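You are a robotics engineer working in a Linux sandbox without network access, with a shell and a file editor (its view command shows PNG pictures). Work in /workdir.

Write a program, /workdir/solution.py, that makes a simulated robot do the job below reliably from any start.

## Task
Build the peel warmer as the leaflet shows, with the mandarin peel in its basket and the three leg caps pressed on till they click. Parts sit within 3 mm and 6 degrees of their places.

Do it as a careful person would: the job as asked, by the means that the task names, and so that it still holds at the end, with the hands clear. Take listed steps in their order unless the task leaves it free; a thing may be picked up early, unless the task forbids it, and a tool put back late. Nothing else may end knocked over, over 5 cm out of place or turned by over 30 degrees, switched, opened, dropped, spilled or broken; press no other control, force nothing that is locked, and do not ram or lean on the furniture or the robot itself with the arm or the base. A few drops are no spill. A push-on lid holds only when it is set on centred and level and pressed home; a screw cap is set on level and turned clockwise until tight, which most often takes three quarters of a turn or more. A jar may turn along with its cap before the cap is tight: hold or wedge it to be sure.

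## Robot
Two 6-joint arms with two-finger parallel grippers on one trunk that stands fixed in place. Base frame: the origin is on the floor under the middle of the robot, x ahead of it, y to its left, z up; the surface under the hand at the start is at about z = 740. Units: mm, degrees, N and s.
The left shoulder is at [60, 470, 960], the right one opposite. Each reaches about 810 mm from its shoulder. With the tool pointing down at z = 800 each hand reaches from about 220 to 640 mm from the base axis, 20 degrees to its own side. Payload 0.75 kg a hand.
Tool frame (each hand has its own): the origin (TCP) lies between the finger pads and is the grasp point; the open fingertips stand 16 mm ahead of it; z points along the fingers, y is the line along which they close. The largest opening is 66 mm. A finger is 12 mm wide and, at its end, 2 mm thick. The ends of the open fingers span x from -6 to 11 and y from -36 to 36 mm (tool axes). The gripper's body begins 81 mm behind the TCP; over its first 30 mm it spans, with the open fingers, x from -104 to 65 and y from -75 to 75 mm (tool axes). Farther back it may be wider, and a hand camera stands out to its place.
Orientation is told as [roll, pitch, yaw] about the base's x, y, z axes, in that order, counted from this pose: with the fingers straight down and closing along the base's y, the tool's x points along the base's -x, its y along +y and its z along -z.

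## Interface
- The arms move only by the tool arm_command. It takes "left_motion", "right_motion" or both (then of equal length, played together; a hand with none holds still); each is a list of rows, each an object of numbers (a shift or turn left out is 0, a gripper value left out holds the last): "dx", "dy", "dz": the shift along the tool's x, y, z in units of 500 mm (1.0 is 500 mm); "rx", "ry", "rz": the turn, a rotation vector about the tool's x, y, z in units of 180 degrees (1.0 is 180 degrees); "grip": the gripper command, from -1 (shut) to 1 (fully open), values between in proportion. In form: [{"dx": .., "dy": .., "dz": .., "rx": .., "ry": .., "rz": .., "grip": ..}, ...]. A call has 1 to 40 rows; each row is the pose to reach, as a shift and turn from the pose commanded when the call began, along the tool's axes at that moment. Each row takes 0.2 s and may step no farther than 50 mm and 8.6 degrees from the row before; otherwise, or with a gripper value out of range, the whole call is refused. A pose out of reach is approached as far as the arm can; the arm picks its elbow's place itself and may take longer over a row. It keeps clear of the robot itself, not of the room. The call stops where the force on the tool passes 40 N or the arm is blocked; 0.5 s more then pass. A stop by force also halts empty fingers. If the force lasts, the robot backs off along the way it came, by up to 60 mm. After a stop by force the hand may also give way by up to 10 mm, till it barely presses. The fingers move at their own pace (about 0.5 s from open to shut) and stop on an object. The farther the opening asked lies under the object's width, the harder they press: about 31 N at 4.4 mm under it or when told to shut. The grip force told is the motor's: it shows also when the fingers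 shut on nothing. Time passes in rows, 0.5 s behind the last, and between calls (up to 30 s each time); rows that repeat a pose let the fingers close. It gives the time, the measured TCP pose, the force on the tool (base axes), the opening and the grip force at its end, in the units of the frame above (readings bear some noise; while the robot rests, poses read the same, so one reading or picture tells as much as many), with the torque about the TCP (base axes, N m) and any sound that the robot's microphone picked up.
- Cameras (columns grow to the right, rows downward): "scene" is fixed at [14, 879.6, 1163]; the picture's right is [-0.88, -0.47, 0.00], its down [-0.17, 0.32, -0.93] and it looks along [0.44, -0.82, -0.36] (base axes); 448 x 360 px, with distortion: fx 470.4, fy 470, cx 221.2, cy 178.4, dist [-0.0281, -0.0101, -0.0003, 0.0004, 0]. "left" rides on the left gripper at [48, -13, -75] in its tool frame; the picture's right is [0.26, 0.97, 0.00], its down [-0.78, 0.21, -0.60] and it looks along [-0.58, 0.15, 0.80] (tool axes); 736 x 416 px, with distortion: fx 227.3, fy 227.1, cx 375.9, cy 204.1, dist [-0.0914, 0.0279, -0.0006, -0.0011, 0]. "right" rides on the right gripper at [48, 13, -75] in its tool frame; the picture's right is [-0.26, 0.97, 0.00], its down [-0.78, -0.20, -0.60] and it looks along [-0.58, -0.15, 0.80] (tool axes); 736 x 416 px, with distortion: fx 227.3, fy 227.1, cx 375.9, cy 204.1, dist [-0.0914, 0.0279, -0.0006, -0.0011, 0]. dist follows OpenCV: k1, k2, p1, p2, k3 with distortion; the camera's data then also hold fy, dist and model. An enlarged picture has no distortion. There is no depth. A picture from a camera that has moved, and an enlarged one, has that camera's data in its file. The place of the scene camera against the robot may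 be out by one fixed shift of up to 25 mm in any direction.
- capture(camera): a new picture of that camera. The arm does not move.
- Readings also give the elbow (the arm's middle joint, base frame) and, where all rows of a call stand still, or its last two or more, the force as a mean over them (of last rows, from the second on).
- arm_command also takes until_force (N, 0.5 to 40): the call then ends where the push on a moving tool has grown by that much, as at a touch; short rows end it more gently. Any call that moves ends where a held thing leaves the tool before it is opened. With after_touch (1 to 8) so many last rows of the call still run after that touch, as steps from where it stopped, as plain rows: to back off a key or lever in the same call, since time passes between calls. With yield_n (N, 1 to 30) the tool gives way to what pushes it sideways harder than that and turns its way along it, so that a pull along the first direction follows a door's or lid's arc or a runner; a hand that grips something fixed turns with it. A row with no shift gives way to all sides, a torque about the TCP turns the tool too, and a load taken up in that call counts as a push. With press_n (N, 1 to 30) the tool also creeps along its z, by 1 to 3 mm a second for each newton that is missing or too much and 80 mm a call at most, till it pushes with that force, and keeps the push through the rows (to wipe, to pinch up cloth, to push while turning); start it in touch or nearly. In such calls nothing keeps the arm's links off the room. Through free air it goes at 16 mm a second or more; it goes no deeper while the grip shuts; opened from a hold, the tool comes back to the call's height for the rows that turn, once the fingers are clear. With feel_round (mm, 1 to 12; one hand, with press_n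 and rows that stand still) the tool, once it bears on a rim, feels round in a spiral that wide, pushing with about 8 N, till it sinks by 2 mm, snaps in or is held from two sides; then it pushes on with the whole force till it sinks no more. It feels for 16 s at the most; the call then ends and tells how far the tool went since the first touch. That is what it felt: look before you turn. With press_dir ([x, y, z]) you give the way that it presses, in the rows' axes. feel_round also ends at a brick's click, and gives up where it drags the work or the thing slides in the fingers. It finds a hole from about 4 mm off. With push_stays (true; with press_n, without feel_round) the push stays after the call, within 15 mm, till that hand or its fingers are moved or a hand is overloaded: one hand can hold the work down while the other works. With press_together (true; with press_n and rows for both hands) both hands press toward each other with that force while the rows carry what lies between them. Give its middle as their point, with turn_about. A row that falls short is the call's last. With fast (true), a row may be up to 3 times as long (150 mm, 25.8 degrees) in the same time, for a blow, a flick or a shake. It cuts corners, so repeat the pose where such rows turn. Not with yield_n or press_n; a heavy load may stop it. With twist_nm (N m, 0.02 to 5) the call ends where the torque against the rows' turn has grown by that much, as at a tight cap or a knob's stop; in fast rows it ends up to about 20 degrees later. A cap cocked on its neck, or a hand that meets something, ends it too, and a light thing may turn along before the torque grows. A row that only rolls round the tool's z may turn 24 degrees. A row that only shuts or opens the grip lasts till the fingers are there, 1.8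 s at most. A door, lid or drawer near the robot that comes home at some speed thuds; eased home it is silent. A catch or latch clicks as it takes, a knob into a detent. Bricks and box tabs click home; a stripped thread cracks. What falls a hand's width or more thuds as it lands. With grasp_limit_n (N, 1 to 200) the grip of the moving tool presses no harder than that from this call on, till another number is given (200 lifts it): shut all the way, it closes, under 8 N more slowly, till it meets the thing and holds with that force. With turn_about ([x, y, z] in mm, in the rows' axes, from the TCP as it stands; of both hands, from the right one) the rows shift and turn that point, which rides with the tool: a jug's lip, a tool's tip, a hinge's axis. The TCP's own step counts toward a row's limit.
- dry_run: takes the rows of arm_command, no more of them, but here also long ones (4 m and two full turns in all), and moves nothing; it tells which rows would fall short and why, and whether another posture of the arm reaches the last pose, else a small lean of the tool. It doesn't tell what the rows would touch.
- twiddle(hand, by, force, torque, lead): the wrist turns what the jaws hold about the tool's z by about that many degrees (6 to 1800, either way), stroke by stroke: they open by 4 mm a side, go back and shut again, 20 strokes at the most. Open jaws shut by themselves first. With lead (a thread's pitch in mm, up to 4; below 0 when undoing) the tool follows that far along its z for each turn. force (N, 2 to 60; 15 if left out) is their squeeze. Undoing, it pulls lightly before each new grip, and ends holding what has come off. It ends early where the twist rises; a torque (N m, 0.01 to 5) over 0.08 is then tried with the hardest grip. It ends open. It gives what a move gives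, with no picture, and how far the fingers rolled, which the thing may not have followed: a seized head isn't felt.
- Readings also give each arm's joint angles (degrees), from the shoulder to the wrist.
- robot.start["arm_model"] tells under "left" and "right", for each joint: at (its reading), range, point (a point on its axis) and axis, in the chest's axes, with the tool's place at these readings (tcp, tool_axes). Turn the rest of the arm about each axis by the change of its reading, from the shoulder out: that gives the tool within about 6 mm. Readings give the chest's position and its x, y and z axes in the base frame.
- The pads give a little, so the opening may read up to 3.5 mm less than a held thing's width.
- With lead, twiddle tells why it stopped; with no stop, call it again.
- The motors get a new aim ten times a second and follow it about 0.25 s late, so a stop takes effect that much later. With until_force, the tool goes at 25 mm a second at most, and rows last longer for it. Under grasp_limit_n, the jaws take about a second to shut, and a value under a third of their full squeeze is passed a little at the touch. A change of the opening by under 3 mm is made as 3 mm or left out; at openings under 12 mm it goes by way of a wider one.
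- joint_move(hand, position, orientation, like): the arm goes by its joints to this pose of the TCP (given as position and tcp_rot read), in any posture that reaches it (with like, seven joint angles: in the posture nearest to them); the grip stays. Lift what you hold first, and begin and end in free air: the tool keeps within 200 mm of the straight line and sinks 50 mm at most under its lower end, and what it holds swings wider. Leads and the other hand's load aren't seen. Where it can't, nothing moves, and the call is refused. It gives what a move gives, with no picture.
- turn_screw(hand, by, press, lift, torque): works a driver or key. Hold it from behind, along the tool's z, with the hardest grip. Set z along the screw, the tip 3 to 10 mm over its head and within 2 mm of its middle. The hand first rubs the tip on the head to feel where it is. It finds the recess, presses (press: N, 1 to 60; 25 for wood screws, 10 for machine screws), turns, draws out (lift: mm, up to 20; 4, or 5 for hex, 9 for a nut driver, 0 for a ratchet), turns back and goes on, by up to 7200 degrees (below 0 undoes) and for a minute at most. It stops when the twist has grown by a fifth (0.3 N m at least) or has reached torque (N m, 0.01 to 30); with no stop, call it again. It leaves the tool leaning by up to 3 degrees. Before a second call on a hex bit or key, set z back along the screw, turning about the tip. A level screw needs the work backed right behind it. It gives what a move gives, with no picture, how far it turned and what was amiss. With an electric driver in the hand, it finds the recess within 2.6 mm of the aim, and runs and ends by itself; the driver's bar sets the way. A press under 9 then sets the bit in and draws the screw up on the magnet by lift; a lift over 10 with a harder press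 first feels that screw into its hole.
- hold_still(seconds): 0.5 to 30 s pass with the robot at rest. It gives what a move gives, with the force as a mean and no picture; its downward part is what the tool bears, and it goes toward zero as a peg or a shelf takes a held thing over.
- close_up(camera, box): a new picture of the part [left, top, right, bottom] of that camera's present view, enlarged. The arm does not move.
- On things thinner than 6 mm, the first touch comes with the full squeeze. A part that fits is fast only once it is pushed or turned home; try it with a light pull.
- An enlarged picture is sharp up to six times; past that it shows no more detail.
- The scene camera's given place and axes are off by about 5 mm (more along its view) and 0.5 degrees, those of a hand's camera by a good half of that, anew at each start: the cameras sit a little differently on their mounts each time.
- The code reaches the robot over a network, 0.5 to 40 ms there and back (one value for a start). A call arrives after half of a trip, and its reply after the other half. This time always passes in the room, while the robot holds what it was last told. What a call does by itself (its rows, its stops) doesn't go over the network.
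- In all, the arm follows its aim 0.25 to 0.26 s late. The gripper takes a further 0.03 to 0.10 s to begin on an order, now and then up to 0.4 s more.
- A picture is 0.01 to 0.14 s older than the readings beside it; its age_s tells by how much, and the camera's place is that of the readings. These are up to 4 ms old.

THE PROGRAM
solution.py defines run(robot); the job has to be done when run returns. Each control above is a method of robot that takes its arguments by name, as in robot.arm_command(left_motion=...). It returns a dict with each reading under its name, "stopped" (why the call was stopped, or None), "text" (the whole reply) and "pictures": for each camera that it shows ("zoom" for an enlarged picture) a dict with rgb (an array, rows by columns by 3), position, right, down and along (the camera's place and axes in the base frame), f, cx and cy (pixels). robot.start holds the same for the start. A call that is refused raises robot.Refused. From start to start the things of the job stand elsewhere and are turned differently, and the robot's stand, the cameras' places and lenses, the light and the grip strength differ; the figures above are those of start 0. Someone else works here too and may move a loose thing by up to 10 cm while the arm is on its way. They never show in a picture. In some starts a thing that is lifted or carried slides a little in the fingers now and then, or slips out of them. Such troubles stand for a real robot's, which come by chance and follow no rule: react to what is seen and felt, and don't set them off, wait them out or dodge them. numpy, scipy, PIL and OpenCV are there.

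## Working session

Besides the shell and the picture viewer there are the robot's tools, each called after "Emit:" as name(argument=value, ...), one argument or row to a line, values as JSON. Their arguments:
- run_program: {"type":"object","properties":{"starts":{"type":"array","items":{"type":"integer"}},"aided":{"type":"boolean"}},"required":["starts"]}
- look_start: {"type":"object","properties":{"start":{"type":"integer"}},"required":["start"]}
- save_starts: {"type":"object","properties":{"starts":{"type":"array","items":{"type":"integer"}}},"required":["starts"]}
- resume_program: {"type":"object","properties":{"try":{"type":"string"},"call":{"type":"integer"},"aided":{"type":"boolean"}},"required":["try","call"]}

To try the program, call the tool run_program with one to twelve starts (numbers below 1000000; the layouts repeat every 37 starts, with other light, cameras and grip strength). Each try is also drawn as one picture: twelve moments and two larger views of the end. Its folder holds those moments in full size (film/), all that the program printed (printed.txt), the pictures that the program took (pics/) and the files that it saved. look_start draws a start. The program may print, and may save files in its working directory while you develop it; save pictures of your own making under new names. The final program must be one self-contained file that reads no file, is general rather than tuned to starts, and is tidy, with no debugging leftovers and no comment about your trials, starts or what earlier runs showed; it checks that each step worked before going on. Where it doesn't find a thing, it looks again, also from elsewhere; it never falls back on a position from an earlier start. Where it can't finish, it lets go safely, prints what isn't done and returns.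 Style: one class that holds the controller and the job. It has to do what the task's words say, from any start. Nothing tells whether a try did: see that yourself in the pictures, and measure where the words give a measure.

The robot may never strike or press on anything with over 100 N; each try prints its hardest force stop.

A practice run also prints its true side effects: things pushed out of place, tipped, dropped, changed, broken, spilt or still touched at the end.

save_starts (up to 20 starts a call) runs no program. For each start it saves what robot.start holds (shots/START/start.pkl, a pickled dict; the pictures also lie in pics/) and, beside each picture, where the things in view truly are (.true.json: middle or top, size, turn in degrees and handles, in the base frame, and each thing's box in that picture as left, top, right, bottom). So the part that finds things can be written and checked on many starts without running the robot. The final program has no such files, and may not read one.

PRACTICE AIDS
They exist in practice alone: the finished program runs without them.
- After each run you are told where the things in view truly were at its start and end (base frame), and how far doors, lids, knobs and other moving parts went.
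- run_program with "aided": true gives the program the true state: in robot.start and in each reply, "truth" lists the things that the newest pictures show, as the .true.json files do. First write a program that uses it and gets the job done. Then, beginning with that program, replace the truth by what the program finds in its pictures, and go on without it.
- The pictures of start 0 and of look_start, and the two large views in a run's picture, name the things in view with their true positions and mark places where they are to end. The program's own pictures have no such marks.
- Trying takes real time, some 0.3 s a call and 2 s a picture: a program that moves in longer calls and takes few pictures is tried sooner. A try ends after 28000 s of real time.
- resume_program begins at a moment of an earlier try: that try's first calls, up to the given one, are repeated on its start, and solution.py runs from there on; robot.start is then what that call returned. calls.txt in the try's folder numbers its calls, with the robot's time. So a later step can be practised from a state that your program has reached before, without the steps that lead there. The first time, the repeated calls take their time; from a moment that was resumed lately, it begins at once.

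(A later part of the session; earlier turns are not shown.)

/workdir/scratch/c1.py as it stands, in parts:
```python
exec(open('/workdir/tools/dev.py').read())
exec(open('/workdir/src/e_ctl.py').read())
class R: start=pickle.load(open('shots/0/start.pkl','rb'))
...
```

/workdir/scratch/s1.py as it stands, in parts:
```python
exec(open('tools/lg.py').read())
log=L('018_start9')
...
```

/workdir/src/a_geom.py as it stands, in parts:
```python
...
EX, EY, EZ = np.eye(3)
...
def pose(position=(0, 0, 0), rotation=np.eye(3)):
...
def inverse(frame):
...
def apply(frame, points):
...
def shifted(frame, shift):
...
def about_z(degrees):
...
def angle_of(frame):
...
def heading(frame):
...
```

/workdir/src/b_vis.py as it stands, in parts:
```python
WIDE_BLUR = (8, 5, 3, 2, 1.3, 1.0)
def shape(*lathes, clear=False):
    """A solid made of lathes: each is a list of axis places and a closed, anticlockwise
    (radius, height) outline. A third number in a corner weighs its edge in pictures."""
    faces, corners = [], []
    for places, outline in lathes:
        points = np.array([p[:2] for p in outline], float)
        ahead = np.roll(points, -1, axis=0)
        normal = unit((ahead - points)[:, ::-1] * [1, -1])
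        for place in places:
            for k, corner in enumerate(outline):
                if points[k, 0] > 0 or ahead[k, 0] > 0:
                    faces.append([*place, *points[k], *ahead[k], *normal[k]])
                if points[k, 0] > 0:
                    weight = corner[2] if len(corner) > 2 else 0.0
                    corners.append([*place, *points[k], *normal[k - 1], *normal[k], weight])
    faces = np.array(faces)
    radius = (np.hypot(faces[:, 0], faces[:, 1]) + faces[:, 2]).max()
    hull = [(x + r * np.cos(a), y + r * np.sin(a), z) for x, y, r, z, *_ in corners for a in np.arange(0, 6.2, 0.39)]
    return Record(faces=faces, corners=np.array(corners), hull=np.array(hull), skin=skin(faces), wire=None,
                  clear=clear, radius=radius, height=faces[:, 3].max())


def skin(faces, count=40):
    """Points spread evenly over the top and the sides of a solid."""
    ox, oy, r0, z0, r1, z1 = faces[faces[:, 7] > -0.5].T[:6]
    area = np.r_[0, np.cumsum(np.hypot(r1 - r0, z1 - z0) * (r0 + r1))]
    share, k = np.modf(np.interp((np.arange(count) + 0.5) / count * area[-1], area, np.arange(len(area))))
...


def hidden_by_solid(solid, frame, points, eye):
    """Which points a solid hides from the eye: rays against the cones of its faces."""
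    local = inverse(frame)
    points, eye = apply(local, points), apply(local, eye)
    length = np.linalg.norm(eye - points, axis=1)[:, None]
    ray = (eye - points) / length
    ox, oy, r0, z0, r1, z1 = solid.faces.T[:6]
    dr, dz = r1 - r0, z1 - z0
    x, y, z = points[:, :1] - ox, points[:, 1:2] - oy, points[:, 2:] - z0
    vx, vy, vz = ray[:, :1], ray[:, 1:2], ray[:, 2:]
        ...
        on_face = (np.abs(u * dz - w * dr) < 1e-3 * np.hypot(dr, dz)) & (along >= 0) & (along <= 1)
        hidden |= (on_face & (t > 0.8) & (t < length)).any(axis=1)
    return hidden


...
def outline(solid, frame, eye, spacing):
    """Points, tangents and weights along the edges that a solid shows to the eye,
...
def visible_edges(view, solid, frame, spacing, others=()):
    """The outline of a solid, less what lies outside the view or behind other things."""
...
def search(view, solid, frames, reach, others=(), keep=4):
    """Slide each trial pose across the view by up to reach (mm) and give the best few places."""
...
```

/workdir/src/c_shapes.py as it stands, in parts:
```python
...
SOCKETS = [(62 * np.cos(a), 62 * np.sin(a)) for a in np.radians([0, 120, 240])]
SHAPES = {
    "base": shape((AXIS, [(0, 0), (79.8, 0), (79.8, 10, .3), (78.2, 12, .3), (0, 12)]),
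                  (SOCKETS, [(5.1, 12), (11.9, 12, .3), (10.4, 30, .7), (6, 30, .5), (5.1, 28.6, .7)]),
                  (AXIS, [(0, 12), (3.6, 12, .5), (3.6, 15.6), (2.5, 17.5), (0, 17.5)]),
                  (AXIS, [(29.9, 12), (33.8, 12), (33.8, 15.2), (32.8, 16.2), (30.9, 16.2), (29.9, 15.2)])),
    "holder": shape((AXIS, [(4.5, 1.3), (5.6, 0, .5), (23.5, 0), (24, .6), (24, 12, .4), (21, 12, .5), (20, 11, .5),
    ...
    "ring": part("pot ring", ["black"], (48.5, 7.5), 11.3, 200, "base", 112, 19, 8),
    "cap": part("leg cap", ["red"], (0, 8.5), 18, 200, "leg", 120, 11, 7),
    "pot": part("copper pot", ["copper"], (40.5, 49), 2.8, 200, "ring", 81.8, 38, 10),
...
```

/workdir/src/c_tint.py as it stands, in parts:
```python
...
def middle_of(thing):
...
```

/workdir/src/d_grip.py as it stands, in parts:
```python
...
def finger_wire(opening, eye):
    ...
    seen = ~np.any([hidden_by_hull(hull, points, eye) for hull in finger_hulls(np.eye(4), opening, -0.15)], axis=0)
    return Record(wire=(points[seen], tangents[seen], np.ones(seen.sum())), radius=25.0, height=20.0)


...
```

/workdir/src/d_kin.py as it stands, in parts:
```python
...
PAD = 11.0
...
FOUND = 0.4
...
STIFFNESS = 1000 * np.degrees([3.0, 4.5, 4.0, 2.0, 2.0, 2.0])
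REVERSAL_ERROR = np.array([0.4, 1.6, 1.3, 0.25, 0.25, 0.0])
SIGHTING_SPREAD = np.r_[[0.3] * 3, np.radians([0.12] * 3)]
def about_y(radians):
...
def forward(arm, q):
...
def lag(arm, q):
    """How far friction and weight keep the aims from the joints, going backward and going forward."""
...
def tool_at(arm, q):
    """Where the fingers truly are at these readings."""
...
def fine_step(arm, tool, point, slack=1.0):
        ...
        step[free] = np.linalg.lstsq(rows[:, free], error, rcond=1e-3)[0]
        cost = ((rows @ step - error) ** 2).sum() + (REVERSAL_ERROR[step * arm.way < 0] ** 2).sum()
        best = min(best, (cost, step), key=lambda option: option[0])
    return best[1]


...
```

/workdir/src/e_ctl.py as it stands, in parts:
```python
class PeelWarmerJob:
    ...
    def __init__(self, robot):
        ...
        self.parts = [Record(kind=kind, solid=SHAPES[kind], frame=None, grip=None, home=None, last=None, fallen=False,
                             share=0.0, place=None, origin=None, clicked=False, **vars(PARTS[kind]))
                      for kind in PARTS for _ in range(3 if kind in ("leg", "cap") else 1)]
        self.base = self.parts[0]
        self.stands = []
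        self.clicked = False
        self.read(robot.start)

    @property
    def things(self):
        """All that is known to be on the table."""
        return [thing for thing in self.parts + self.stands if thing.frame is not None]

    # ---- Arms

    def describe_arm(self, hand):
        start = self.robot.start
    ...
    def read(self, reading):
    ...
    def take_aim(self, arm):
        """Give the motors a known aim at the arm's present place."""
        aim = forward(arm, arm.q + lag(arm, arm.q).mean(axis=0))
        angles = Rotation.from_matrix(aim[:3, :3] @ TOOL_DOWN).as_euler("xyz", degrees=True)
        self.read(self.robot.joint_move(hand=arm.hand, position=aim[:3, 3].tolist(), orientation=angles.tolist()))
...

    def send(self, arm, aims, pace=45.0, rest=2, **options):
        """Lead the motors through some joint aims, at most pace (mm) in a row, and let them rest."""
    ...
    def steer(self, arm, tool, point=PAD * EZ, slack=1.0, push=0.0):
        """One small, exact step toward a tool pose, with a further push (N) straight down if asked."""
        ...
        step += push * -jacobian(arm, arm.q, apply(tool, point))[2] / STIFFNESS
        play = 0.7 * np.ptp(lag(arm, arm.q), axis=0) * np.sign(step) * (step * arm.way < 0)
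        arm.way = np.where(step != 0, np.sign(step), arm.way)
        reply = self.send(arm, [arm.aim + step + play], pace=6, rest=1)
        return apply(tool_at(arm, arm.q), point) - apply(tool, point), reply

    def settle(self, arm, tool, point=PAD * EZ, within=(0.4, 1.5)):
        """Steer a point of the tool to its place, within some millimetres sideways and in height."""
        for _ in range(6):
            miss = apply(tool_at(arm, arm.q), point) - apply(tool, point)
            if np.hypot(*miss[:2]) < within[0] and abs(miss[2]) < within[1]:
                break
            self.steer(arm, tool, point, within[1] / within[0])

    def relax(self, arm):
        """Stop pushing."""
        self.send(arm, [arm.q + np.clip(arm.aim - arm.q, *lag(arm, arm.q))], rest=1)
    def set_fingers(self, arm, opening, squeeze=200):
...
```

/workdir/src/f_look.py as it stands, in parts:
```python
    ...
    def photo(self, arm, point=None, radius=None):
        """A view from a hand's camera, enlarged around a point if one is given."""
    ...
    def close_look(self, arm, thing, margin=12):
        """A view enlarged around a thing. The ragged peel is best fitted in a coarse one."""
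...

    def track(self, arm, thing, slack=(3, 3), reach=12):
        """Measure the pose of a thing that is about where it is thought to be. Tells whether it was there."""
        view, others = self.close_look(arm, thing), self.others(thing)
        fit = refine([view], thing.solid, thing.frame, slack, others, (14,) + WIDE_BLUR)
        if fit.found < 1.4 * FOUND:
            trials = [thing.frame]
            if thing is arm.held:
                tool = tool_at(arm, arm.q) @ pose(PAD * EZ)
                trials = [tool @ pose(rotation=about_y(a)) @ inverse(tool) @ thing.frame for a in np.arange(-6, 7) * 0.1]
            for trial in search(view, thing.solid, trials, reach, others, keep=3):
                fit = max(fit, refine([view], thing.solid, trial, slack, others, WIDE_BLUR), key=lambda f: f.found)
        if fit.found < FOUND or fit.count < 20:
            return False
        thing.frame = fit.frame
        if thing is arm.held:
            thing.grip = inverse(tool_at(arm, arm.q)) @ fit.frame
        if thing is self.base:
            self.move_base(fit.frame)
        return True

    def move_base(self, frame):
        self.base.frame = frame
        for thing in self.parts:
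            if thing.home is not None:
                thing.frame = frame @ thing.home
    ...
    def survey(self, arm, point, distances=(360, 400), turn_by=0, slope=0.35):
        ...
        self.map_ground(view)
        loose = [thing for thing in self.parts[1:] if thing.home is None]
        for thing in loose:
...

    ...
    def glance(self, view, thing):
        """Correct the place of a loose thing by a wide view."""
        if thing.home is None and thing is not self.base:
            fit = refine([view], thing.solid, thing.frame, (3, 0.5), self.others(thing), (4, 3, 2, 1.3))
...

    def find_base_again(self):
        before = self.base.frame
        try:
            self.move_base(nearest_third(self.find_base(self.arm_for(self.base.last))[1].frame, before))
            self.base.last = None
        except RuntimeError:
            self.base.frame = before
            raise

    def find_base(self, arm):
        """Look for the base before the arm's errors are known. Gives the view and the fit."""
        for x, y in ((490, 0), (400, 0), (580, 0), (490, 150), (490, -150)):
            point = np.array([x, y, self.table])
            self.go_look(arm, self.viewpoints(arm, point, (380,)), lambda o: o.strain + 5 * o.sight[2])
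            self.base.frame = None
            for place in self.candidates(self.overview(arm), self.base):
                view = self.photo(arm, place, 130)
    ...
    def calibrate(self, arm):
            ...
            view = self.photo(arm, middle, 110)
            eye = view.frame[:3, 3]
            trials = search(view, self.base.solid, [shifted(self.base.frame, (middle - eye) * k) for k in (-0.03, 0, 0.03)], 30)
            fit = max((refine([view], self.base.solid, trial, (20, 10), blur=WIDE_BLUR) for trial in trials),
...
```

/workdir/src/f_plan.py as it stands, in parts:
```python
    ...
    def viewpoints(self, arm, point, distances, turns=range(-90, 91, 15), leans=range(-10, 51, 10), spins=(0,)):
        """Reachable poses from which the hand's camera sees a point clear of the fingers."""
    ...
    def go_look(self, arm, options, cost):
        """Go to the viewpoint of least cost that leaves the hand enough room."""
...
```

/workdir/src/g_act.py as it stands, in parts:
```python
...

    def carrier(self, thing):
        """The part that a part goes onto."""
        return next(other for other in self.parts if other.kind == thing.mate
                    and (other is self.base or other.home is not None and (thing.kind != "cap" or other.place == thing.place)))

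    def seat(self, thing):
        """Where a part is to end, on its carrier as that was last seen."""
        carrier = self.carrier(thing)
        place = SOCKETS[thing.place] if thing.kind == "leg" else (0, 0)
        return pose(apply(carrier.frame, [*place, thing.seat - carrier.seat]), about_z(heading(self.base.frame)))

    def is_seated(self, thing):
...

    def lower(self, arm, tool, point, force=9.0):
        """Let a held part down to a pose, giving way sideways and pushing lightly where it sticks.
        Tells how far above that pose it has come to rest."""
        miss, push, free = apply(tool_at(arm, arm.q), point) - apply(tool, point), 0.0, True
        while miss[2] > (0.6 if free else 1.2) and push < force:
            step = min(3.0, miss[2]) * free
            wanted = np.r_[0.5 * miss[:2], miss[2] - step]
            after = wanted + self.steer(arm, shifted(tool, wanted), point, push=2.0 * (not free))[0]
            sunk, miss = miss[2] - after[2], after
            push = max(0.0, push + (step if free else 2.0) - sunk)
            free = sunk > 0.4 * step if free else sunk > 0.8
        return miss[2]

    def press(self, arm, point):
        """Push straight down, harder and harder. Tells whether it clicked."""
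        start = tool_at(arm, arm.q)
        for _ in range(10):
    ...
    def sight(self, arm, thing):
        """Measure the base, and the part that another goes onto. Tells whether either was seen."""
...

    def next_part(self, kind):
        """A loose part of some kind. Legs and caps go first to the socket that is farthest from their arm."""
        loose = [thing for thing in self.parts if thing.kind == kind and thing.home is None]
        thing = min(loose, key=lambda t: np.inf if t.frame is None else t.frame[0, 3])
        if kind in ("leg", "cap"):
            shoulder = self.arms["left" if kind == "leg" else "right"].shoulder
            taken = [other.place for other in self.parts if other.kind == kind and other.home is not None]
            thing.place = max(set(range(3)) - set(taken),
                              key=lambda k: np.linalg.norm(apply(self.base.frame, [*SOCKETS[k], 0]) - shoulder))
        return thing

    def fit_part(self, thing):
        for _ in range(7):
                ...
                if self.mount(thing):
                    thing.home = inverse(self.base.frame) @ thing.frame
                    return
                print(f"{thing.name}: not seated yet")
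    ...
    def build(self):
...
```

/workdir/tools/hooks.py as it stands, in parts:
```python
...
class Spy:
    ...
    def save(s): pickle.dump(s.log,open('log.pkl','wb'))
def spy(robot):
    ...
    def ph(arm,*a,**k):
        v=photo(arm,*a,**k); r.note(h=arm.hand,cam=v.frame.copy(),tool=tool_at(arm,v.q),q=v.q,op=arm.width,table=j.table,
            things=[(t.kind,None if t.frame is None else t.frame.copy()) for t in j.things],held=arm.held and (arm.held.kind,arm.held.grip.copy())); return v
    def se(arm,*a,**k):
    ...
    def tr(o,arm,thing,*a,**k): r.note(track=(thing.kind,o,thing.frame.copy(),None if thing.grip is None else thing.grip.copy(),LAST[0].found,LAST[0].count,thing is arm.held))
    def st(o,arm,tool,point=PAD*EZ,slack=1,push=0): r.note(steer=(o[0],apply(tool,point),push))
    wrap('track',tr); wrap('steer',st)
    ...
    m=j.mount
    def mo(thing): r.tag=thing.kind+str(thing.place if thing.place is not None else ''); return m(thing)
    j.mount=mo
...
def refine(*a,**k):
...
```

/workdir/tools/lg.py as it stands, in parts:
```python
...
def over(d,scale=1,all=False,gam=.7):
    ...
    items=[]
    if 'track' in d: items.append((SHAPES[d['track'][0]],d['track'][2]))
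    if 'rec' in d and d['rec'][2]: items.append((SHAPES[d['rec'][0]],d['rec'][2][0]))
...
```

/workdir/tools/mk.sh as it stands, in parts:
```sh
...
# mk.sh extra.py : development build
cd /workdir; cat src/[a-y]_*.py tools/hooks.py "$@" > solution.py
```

View /workdir/scratch/o.png

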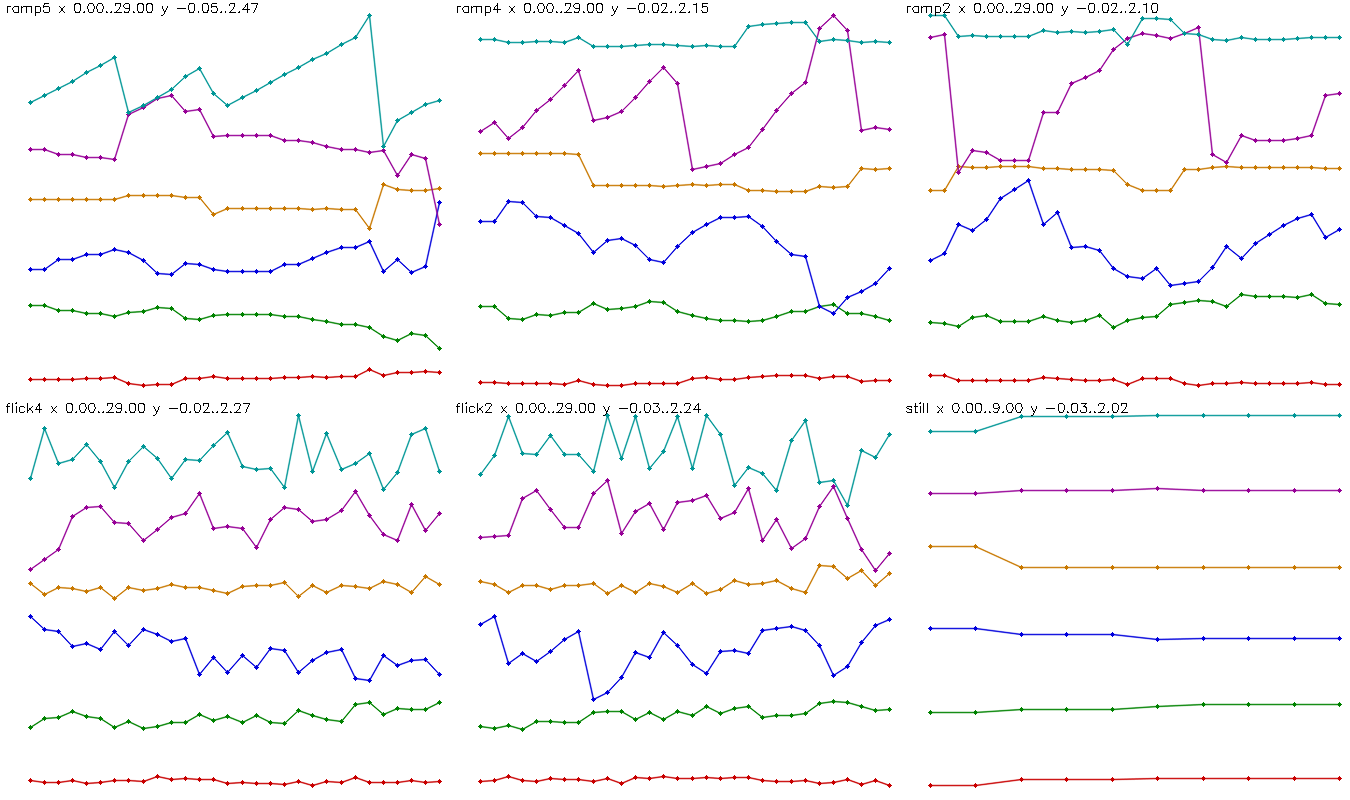

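```bash
cd /workdir && cat > tools/ed.py <<'E'
import os; os.chdir('/workdir')
def sub(f,a,b):
    f='src/'+f if '/' not in f else f
    s=open(f).read(); assert s.count(a)==1,(f,a,s.count(a)); open(f,'w').write(s.replace(a,b))
def fn(f,name,new):
    """replace a function or method by name"""
    import re
    f='src/'+f; s=open(f).read(); m=list(re.finditer(r'^( *)(@staticmethod\n *)?def '+name+r'\(',s,re.M)); assert len(m)==1,(f,name,len(m)); m=m[0]
    ind=len(m.group(1)); lines=s[m.end():].split('\n'); n=1
    while n<len(lines) and (not lines[n].strip() or len(lines[n])-len(lines[n].lstrip())>ind): n+=1
    while not lines[n-1].strip(): n-=1
    end=m.end()+len('\n'.join(lines[:n]))
    open(f,'w').write(s[:m.start()]+new.strip('\n')+s[end:] if new.strip() else s[:m.start()].rstrip('\n')+s[end:])
E
python3 - <<'E'
exec(open('/workdir/tools/ed.py').read())
sub('b_vis.py','wire=None,\n                  clear=clear,','wire=None,\n                  members=(), clear=clear,')
sub('d_grip.py','radius=25.0, height=20.0)','members=(), radius=25.0, height=20.0)')
sub('b_vis.py','def skin(faces','''def compound(members):
    """A solid made of other solids, each with its pose."""
    return Record(members=members, radius=members[0][0].radius, height=max(at[2, 3] + solid.height for solid, at in members))


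def skin(faces''')
sub('b_vis.py','''    eye = view.frame[:3, 3]
    points, tangents, weights = outline(solid''','''    if solid.members:
        members = [Record(solid=member, at=at, frame=frame @ at) for member, at in solid.members]
        edges = []
        for member in members:
            points, tangents, weights = visible_edges(view, member.solid, member.frame, spacing,
                                                      [*others, *(m for m in members if m is not member)])
            edges.append((apply(member.at, points), tangents @ member.at[:3, :3].T, weights))
        return [np.concatenate(column) for column in zip(*edges)]
    eye = view.frame[:3, 3]
    points, tangents, weights = outline(solid''')
sub('b_vis.py','''    """Which points a solid hides from the eye: rays against the cones of its faces."""
    local = inverse(frame)
    points, eye = apply(local, points), apply(local, eye)
    length = np.linalg.norm(eye - points, axis=1)[:, None]
    ray = (eye - points) / length
''','''    """Which points a solid hides from the eye: rays against the cones of its faces."""
    local = inverse(frame)
    points, eye = apply(local, points), apply(local, eye)
    length = np.linalg.norm(eye - points, axis=1)[:, None]
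    ray = (eye - points) / length
    passing = np.linalg.norm(np.cross(ray, eye - EZ * solid.height / 2), axis=1) < np.hypot(solid.radius, solid.height / 2)
    points, length, ray = points[passing], length[passing], ray[passing]
''')
sub('b_vis.py','''        hidden |= (on_face & (t > 0.8) & (t < length)).any(axis=1)
    return hidden''','''        hidden |= (on_face & (t > 0.8) & (t < length)).any(axis=1)
    passing[passing] = hidden
    return passing''')
sub('c_shapes.py','200, "leg", 120','200, "ring", 120')
sub('d_kin.py','REVERSAL_ERROR = np.array([0.4, 1.6, 1.3, 0.25, 0.25, 0.0])','REVERSAL_ERROR = np.array([[0.4, 1.6, 1.3, 0.25, 0.25, 0.0], [0.4, 0.0, 1.3, 0.25, 0.25, 0.0]])')
sub('d_kin.py','(REVERSAL_ERROR[step * arm.way < 0] ** 2).sum()','(np.where(step < 0, *REVERSAL_ERROR)[step * arm.way < 0] ** 2).sum()')
sub('e_ctl.py','play = 0.7 *','play = 0.8 *')
fn('e_ctl.py','settle','''
    def settle(self, arm, tool, point=PAD * EZ, within=(0.4, 1.5)):
        """Steer a point of the tool to its place, within some millimetres sideways and in height."""
        for _ in range(7):
            now = tool_at(arm, arm.q)
            miss = apply(now, point) - apply(tool, point)
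            if np.hypot(*miss[:2]) < within[0] and abs(miss[2]) < within[1] and angle_of(inverse(now) @ tool) < 1.5:
                break
            self.steer(arm, tool, point, within[1] / within[0])
''')
sub('e_ctl.py','''        reply = self.send(arm, [arm.aim + step + play], pace=6, rest=1)
        return apply(tool_at(arm, arm.q), point) - apply(tool, point), reply''','''        self.send(arm, [arm.aim + step + play], pace=6, rest=1)
        return apply(tool_at(arm, arm.q), point) - apply(tool, point)''')
sub('tools/hooks.py','steer=(o[0],','steer=(o,')
sub('e_ctl.py','''        aim = forward(arm, arm.q + lag(arm, arm.q).mean(axis=0))
''','''        aim = forward(arm, arm.q + lag(arm, arm.q).mean(axis=0))
''')
sub('e_ctl.py','''    # ---- Arms
''','''    @property
    def assembly(self):
        """The base with all that is seated on it, as one thing."""
        members = [(thing.solid, thing.home) for thing in self.parts if thing.home is not None]
        return Record(kind="base", solid=compound(members), frame=self.base.frame)

    # ---- Arms
''')
sub('e_ctl.py','        self.base = self.parts[0]\n','        self.base = self.parts[0]\n        self.base.home = np.eye(4)\n')
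fn('f_look.py','track','''
    def track(self, arm, thing, slack=(3, 3), reach=12):
        """Measure the pose of a thing that is about where it is thought to be. Tells whether it was there."""
        body, others = thing, self.others(thing)
        if thing is self.base:
            body, others = self.assembly, [other for other in others if other.kind == "stand" or other.home is None]
        view = self.close_look(arm, body)
        fit = refine([view], body.solid, thing.frame, slack, others, (14,) + WIDE_BLUR)
        if fit.found < 1.4 * FOUND:
            trials = [thing.frame]
            if thing is arm.held:
                tool = tool_at(arm, arm.q) @ pose(PAD * EZ)
                trials = [tool @ pose(rotation=about_y(a)) @ inverse(tool) @ thing.frame for a in np.arange(-6, 7) * 0.1]
            for trial in search(view, body.solid, trials, reach, others, keep=3):
                fit = max(fit, refine([view], body.solid, trial, slack, others, WIDE_BLUR), key=lambda f: f.found)
        if fit.found < FOUND or fit.count < 20:
            return False
        thing.frame = fit.frame
        if thing is arm.held:
            thing.grip = inverse(tool_at(arm, arm.q)) @ fit.frame
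        if thing is self.base:
            self.move_base(fit.frame)
        return True
''')
fn('f_look.py','find_base_again','''
    def find_base_again(self):
        """Look for the base, with all that is on it, round where it was."""
        body, middle = self.assembly, middle_of(self.assembly)
        for arm in sorted(self.arms.values(), key=lambda arm: np.linalg.norm(arm.shoulder - middle)):
            self.set_fingers(arm, 0)
            self.go_look(arm, self.viewpoints(arm, middle, (300, 360)), lambda o: o.strain + 10 * o.sight[2] - o.distance / 50)
            view = self.photo(arm, middle, 190)
            trials = search(view, body.solid, [body.frame @ pose(rotation=about_z(a)) for a in range(-60, 60, 12)], 110)
            fit = max((refine([view], body.solid, trial, (15, 4), blur=WIDE_BLUR) for trial in trials),
                      key=lambda f: f.found, default=None)
            if fit is not None and fit.found > FOUND:
                self.base.last = None
                return self.move_base(fit.frame)
        raise RuntimeError("the base is not to be seen")
''')
sub('f_look.py','if thing.home is None and thing is not self.base:','if thing.home is None:')
sub('f_look.py','for thing in self.parts[1:] if thing.home is None]','for thing in self.parts if thing.home is None]')
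fn('g_act.py','carrier','''
    def carrier(self, thing):
        """The part that a part goes onto."""
        return next(other for other in self.parts if other.kind == thing.mate)
''')
fn('g_act.py','seat','''
    def seat(self, thing):
        """Where a part is to end, on its carrier as that was last seen."""
        carrier = self.carrier(thing)
        return pose(apply(carrier.frame, [*thing.place, thing.seat - carrier.seat]), about_z(heading(self.base.frame)))
''')
sub('e_ctl.py','place=None,','place=(0, 0),')
fn('g_act.py','lower','''
    def lower(self, arm, tool, point, force=9.0):
        """Let a point of a held part down to its place, giving way sideways and pushing lightly where it sticks.
        Tells how far above that place it has come to rest."""
        start = tool_at(arm, arm.q)
        miss, push, free = apply(start, point) - apply(tool, point), 0.0, True
        tool = shifted(start, -miss)
        while miss[2] > (0.6 if free else 1.2) and push < force:
            step = min(3.0, miss[2]) * free
            wanted = np.r_[0.4 * miss[:2], miss[2] - step]
            after = wanted + self.steer(arm, shifted(tool, wanted), point, push=2.0 * (not free))
            sunk, miss = miss[2] - after[2], after
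            push = max(0.0, push + (step if free else 2.0) - sunk)
            free = sunk > 0.4 * step if free else sunk > 0.8
        return miss[2]
''')
fn('g_act.py','next_part','''
    def next_part(self, kind):
        """A loose part of some kind. Legs and caps go first to the socket that is farthest from their arm."""
        loose = [thing for thing in self.parts if thing.kind == kind and thing.home is None]
        thing = min(loose, key=lambda t: np.inf if t.frame is None else t.frame[0, 3])
        if kind in ("leg", "cap"):
            shoulder = self.arms["left" if kind == "leg" else "right"].shoulder
            taken = [other.place for other in self.parts if other.kind == kind and other.home is not None]
            thing.place = max(set(SOCKETS) - set(taken),
                              key=lambda place: np.linalg.norm(apply(self.base.frame, [*place, 0]) - shoulder))
        return thing
''')
sub('g_act.py','''                    thing.home = inverse(self.base.frame) @ thing.frame
                    return''','''                    thing.home = pose([*thing.place, thing.seat])
                    return self.move_base(self.base.frame)''')
sub('tools/hooks.py',"str(thing.place if thing.place is not None else '')","(str(SOCKETS.index(thing.place)) if thing.place in SOCKETS else '')")
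sub('tools/hooks.py',"things=[(t.kind,","asm=[(t.kind,t.home) for t in j.parts if t.home is not None],things=[(t.kind,")
sub('tools/lg.py',"items.append((SHAPES[d['track'][0]],d['track'][2]))","items.append((compound([(SHAPES[k],h) for k,h in d['asm']]) if d['track'][0]=='base' and 'asm' in d else SHAPES[d['track'][0]],d['track'][2]))")
E
cat > scratch/x7.py <<'E'
def run(robot):
    r,j=spy(robot)
    try: j.build()
    except RuntimeError as e: print('FAILED',e)
    finally: r.save(); print('cpu',round(time.process_time()))
E
tools/mk.sh scratch/x7.py; python3 -c "import solution"
```

```text
(no output)
```

Emit:
run_program(
  starts=[9,22],
)

```text
start 9: the program ran to its end; ended at 596 s after 541 calls; force stops 1, the hardest at 42 N; side effects: warmer ring is still touched; warmer cap0 is still touched; picture: runs/022_start9/film.png
truly, at the start (base frame, mm): peel warmer base middle [476.0, 11.0, 755.0], turned -83.0 degrees; tealight holder middle [309.0, 120.0, 753.0], turned 37.0 degrees; tealight middle [293.0, 241.0, 756.0], turned 93.0 degrees; glass chimney middle [303.0, 359.0, 774.0], turned -30.0 degrees; brass leg middle [415.0, 165.0, 807.0], turned -90.0 degrees; brass leg middle [480.0, 165.0, 807.0], turned -90.0 degrees; brass leg middle [545.0, 165.0, 807.0], turned -90.0 degrees; pot ring middle [489.0, 325.0, 759.0], turned -90.0 degrees; copper pot middle [510.0, -158.0, 776.0], turned -90.0 degrees; steeping basket middle [570.0, -323.0, 772.0], turned 13.0 degrees; mandarin peel middle [282.0, -190.0, 755.0], turned 44.0 degrees; copper lid middle [373.0, -164.0, 764.0], turned 98.0 degrees; leg cap middle [361.0, -371.0, 757.0], turned 171.0 degrees; leg cap middle [492.0, -344.0, 757.0], turned -22.0 degrees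; leg cap middle [455.0, -284.0, 757.0], turned 15.0 degrees; peel warmer parts board middle [435.0, 280.0, 753.0], turned -90.0 degrees
truly, at the end (base frame, mm): peel warmer base middle [476.0, 11.0, 755.0], turned -83.0 degrees; tealight holder middle [475.0, 12.0, 758.0], turned 50.0 degrees; tealight middle [475.0, 12.0, 767.0], turned 27.0 degrees; glass chimney middle [476.0, 12.0, 778.0], turned -144.0 degrees; brass leg middle [392.0, 152.0, 794.0], turned 144.0 degrees; brass leg middle [452.0, -46.0, 811.0], turned 158.0 degrees; brass leg middle [477.0, 103.0, 748.0], turned -108.0 degrees; pot ring middle [325.0, 171.0, 794.0], turned -106.0 degrees; copper pot middle [510.0, -158.0, 776.0], turned -90.0 degrees; steeping basket middle [570.0, -323.0, 772.0], turned 13.0 degrees; mandarin peel middle [282.0, -190.0, 755.0], turned 44.0 degrees; copper lid middle [373.0, -164.0, 764.0], turned 98.0 degrees; leg cap middle [358.0, 171.0, 837.0], turned -112.0 degrees; leg cap middle [492.0, -344.0, 757.0], turned -22.0 degrees; leg cap middle [455.0, -284.0, 757.0], turned 15.0 degrees; peel warmer parts board middle [435.0, 280.0, 753.0], turned -90.0 degrees
leg cap: not seated yet
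leg cap: the base is not where it was
FAILED stopped in row 16 (left hand): the force on the tool passed its limit at 42 N (the readings are from after the stop); the commanded pose is now the measured one
cpu 63

start 22: the program ran to its end; ended at 660 s after 581 calls; force stops 1, the hardest at 48 N; side effects: warmer ring is still touched; warmer cap2 is still touched; picture: runs/022_start22/film.png
truly, at the start (base frame, mm): peel warmer base middle [476.0, 3.0, 755.0], turned -90.0 degrees; tealight holder middle [327.0, 430.0, 754.0], turned -78.0 degrees; tealight middle [294.0, 180.0, 755.0], turned -55.0 degrees; glass chimney middle [343.0, 336.0, 774.0], turned -90.0 degrees; brass leg middle [423.0, 166.0, 807.0], turned -90.0 degrees; brass leg middle [488.0, 166.0, 807.0], turned -90.0 degrees; brass leg middle [553.0, 166.0, 807.0], turned -90.0 degrees; pot ring middle [498.0, 326.0, 759.0], turned -90.0 degrees; copper pot middle [510.0, -158.0, 776.0], turned -90.0 degrees; steeping basket middle [616.0, -326.0, 764.0], turned -37.0 degrees; mandarin peel middle [359.0, -402.0, 758.0], turned 21.0 degrees; copper lid middle [407.0, -230.0, 764.0], turned -90.0 degrees; leg cap middle [436.0, -357.0, 757.0], turned 83.0 degrees; leg cap middle [354.0, -99.0, 757.0], turned 41.0 degrees; leg cap middle [291.0, -250.0, 757.0], turned -123.0 degrees; peel warmer parts board middle [443.0, 281.0, 753.0], turned -90.0 degrees
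truly, at the end (base frame, mm): peel warmer base middle [458.0, 38.0, 755.0], turned -80.0 degrees; tealight holder middle [457.0, 38.0, 758.0], turned -23.0 degrees; tealight middle [456.0, 39.0, 767.0], turned 65.0 degrees; glass chimney middle [458.0, 39.0, 778.0], turned 176.0 degrees; brass leg middle [366.0, 167.0, 806.0], turned 89.0 degrees; brass leg middle [437.0, -20.0, 811.0], turned 172.0 degrees; brass leg middle [418.0, 86.0, 812.0], turned -92.0 degrees; pot ring middle [417.0, 122.0, 850.0], turned -89.0 degrees; copper pot middle [510.0, -158.0, 776.0], turned -90.0 degrees; steeping basket middle [616.0, -326.0, 764.0], turned -37.0 degrees; mandarin peel middle [359.0, -402.0, 758.0], turned 21.0 degrees; copper lid middle [407.0, -230.0, 764.0], turned -90.0 degrees; leg cap middle [436.0, -357.0, 757.0], turned 83.0 degrees; leg cap middle [354.0, -99.0, 757.0], turned 41.0 degrees; leg cap middle [379.0, 178.0, 861.0], turned -146.0 degrees; peel warmer parts board middle [443.0, 281.0, 753.0], turned -90.0 degrees
leg cap: not seated yet
leg cap: the base is not where it was
FAILED stopped in row 18 (left hand): the force on the tool passed its limit at 48 N (the readings are from after the stop); the commanded pose is now the measured one
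cpu 74
```

```bash
cd /workdir && ls . src tools runs | head -120 && wc -l src/*.py && cat tools/mk.sh tools/hooks.py tools/lg.py tools/ed.py scratch/x7.py
```

```text
.:
pics
runs
scratch
shots
solution.py
src
start0
tools

runs:
009_start22
010_start0
011_start0
012_start22
013_start22
014_start11
014_start17
014_start2
014_start23
014_start27
014_start29
014_start30
014_start36
014_start4
014_start5
014_start6
014_start7
015_start29
015_start5
016_start22
016_start9
017_start9
018_start9
019_start22
019_start9
020_start22
021_start22
022_start22
022_start9

src:
a_geom.py
b_vis.py
c_shapes.py
c_tint.py
d_grip.py
d_kin.py
e_ctl.py
f_look.py
f_plan.py
g_act.py

tools:
dev.py
ed.py
exp2.py
explib.py
hooks.py
kin.py
lg.py
mk.sh
mont.py
summ.py
truth.py
   83 src/a_geom.py
  290 src/b_vis.py
   53 src/c_shapes.py
  117 src/c_tint.py
   76 src/d_grip.py
  145 src/d_kin.py
  146 src/e_ctl.py
  296 src/f_look.py
  117 src/f_plan.py
  304 src/g_act.py
 1627 total
#!/bin/bash
# mk.sh extra.py : development build
cd /workdir; cat src/[a-y]_*.py tools/hooks.py "$@" > solution.py


import pickle, time, io
class Spy:
    """development only: logs every call"""
    def __init__(s,robot): s._r=robot; s.log=[]; s.start=robot.start; s.Refused=robot.Refused; s.tag=''; s.job=None; s.stack=[]
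    def __getattr__(s,n):
        f=getattr(s._r,n)
        def g(**k):
            r=f(**k)
            d={a:b for a,b in r.items() if a not in('text','pictures') and not a.startswith('chest')}
            d['pictures']={c:{a:(cv2.imencode('.jpg',b[...,::-1],[1,96,cv2.IMWRITE_JPEG_SAMPLING_FACTOR,cv2.IMWRITE_JPEG_SAMPLING_FACTOR_444])[1] if a=='rgb' else b) for a,b in p.items()} for c,p in r.get('pictures',{}).items()}
            d.update(call=n,args={a:b for a,b in k.items() if 'motion' not in a},tag=s.tag,stack=s.stack,text=r['text'] if 'click' in r['text'] or 'sound' in r['text'] or 'thud' in r['text'] else None); s.log.append(d); s.last=r
            return r
        return g
    def note(s,**k): s.log[-1].update(k)
    def save(s): pickle.dump(s.log,open('log.pkl','wb'))

def spy(robot):
    r=Spy(robot); SPY.append(r); j=PeelWarmerJob(r); photo,send=j.photo,j.send
    def ph(arm,*a,**k):
        v=photo(arm,*a,**k); r.note(h=arm.hand,cam=v.frame.copy(),tool=tool_at(arm,v.q),q=v.q,op=arm.width,table=j.table,
            asm=[(t.kind,t.home) for t in j.parts if t.home is not None],things=[(t.kind,None if t.frame is None else t.frame.copy()) for t in j.things],held=arm.held and (arm.held.kind,arm.held.grip.copy())); return v
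    def se(arm,*a,**k):
        q0=arm.q; aim0=arm.aim; o=send(arm,*a,**k); r.note(h=arm.hand,aim=arm.aim,aims=[aim0]+list(a[0]),sendargs=(a[1:],k),q=arm.q,q0=q0,tool=tool_at(arm,arm.q),way=arm.way.copy()); return o
    j.photo,j.send=ph,se
    def wrap(name,note):
        f=getattr(j,name)
        def g(*a,**k):
            n=len(r.log); old=r.stack; r.stack=old+[name]
            try: o=f(*a,**k)
            finally: r.stack=old
            note(o,*a,**k); return o
        setattr(j,name,g)
    def tr(o,arm,thing,*a,**k): r.note(track=(thing.kind,o,thing.frame.copy(),None if thing.grip is None else thing.grip.copy(),LAST[0].found,LAST[0].count,thing is arm.held))
    def st(o,arm,tool,point=PAD*EZ,slack=1,push=0): r.note(steer=(o,apply(tool,point),push))
    wrap('track',tr); wrap('steer',st)
    for n in('inspect','pick','put_on','lower','press','let_go','settle','recover','survey','travel','slide','grip_at','put_down'): wrap(n,lambda *a,**k:0)
    m=j.mount
    def mo(thing): r.tag=thing.kind+(str(SOCKETS.index(thing.place)) if thing.place in SOCKETS else ''); return m(thing)
    j.mount=mo
    return r,j
_rec=recognise
def recognise(view,kind,middle,*a,**k):
    f=_rec(view,kind,middle,*a,**k); SPY[0].note(rec=(kind,middle,f and (f.frame,f.found,f.count))); return f
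SPY=[]

_ref=refine; LAST=[None]
def refine(*a,**k):
    LAST[0]=_ref(*a,**k); return LAST[0]
exec(open('/workdir/tools/dev.py').read())
def L(run): return pickle.load(open(glob.glob(f'/workdir/runs/{run}*/log.pkl')[0],'rb'))
def f1(a): return '['+' '.join(f'{x:.1f}' for x in np.ravel(a))+']'
def show(log,tag=None,lo=0,hi=10**9,only=None):
    for i,d in enumerate(log):
        if not lo<=i<=hi or (tag and not d['tag'].startswith(tag)): continue
        st='/'.join(d['stack'][-3:])
        if only and only not in '/'.join(d['stack']): continue
        s=f"{i} {d.get('time',0):.0f} {d['call'][:5]} {st}"
        h=d.get('h')
        if 'steer' in d: s+=f" miss{f1(d['steer'][0])} tz{d['steer'][1][2]:.1f} F{f1(d[h+'_ft_force'])}"+(f" push{d['steer'][2]}" if d['steer'][2] else '')
        elif 'track' in d:
            k,ok,fr,gr,fo,co,he=d['track']; s+=f" {k} {ok} {f1(fr[:3,3])} ax{f1(np.degrees(fr[:2,2]))} f{fo:.2f} n{co:.0f}"+(f" grip{f1(gr[:3,3])} gax{f1(np.degrees(gr[:3,2]))}" if he else '')
        elif 'rec' in d:
            k,m,r=d['rec']; s+=f" rec {k} "+(f"{f1(r[0][:3,3])} tilt{tilt_of(r[0]):.0f} f{r[1]:.2f}" if r else 'None')
        elif 'aim' in d: s+=f" at{f1(apply(d['tool'],PAD*EZ))} w{d[h+'_gripper_width']:.1f} F{f1(d[h+'_ft_force'])}"
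        if d.get('stopped'): s+=' STOP '+d['stopped'][:60]
        if d.get('text'): s+=' SOUND '+' '.join(l for l in d['text'].split('\n') if 'click' in l or 'sound' in l or 'thud' in l)[:80]
        if d.get('say'): s+=' SAY '+str(d['say'])
        print(s)
def over(d,scale=1,all=False,gam=.7):
    v=vw(d); v.rgb=(255*(v.rgb/255)**gam).astype(np.uint8)
    if 'op' in d: v.fingers=finger_hulls(d['tool'],d['op'])
    items=[]
    if 'track' in d: items.append((compound([(SHAPES[k],h) for k,h in d['asm']]) if d['track'][0]=='base' and 'asm' in d else SHAPES[d['track'][0]],d['track'][2]))
    if 'rec' in d and d['rec'][2]: items.append((SHAPES[d['rec'][0]],d['rec'][2][0]))
    if all or not items: items+=[(SHAPES[k],T,(255,0,255)) for k,T in d['things'] if T is not None]
    return draw(v,items,scale)
def pics(log,idx,out='scratch/o.png',cols=2,scale=1,all=False,gam=.7):
    ims=[]
    for i in idx:
        im=over(log[i],scale,all,gam); cv2.putText(im,str(i),(5,20),0,.6,(255,255,255),2); ims.append(im)
    mont(ims,'/workdir/'+out,cols)
def joints(log,idx):
    for i in idx:
        d=log[i]
        if 'aims' not in d: continue
        D=np.degrees; a0=d['aims'][0]; g=lambda a:' '.join(f'{x:5.2f}' for x in D(a)[1:5])
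        print(i,'da',g(d['aim']-a0),'|dq',g(d['q']-d['q0']),'|e',g(d['aim']-d['q']), f1(d['steer'][0]) if 'steer' in d else '')
import os; os.chdir('/workdir')
def sub(f,a,b):
    f='src/'+f if '/' not in f else f
    s=open(f).read(); assert s.count(a)==1,(f,a,s.count(a)); open(f,'w').write(s.replace(a,b))
def fn(f,name,new):
    """replace a function or method by name"""
    import re
    f='src/'+f; s=open(f).read(); m=list(re.finditer(r'^( *)(@staticmethod\n *)?def '+name+r'\(',s,re.M)); assert len(m)==1,(f,name,len(m)); m=m[0]
    ind=len(m.group(1)); lines=s[m.end():].split('\n'); n=1
    while n<len(lines) and (not lines[n].strip() or len(lines[n])-len(lines[n].lstrip())>ind): n+=1
    while not lines[n-1].strip(): n-=1
    end=m.end()+len('\n'.join(lines[:n]))
    open(f,'w').write(s[:m.start()]+new.strip('\n')+s[end:] if new.strip() else s[:m.start()].rstrip('\n')+s[end:])
def run(robot):
    r,j=spy(robot)
    try: j.build()
    except RuntimeError as e: print('FAILED',e)
    finally: r.save(); print('cpu',round(time.process_time()))
```

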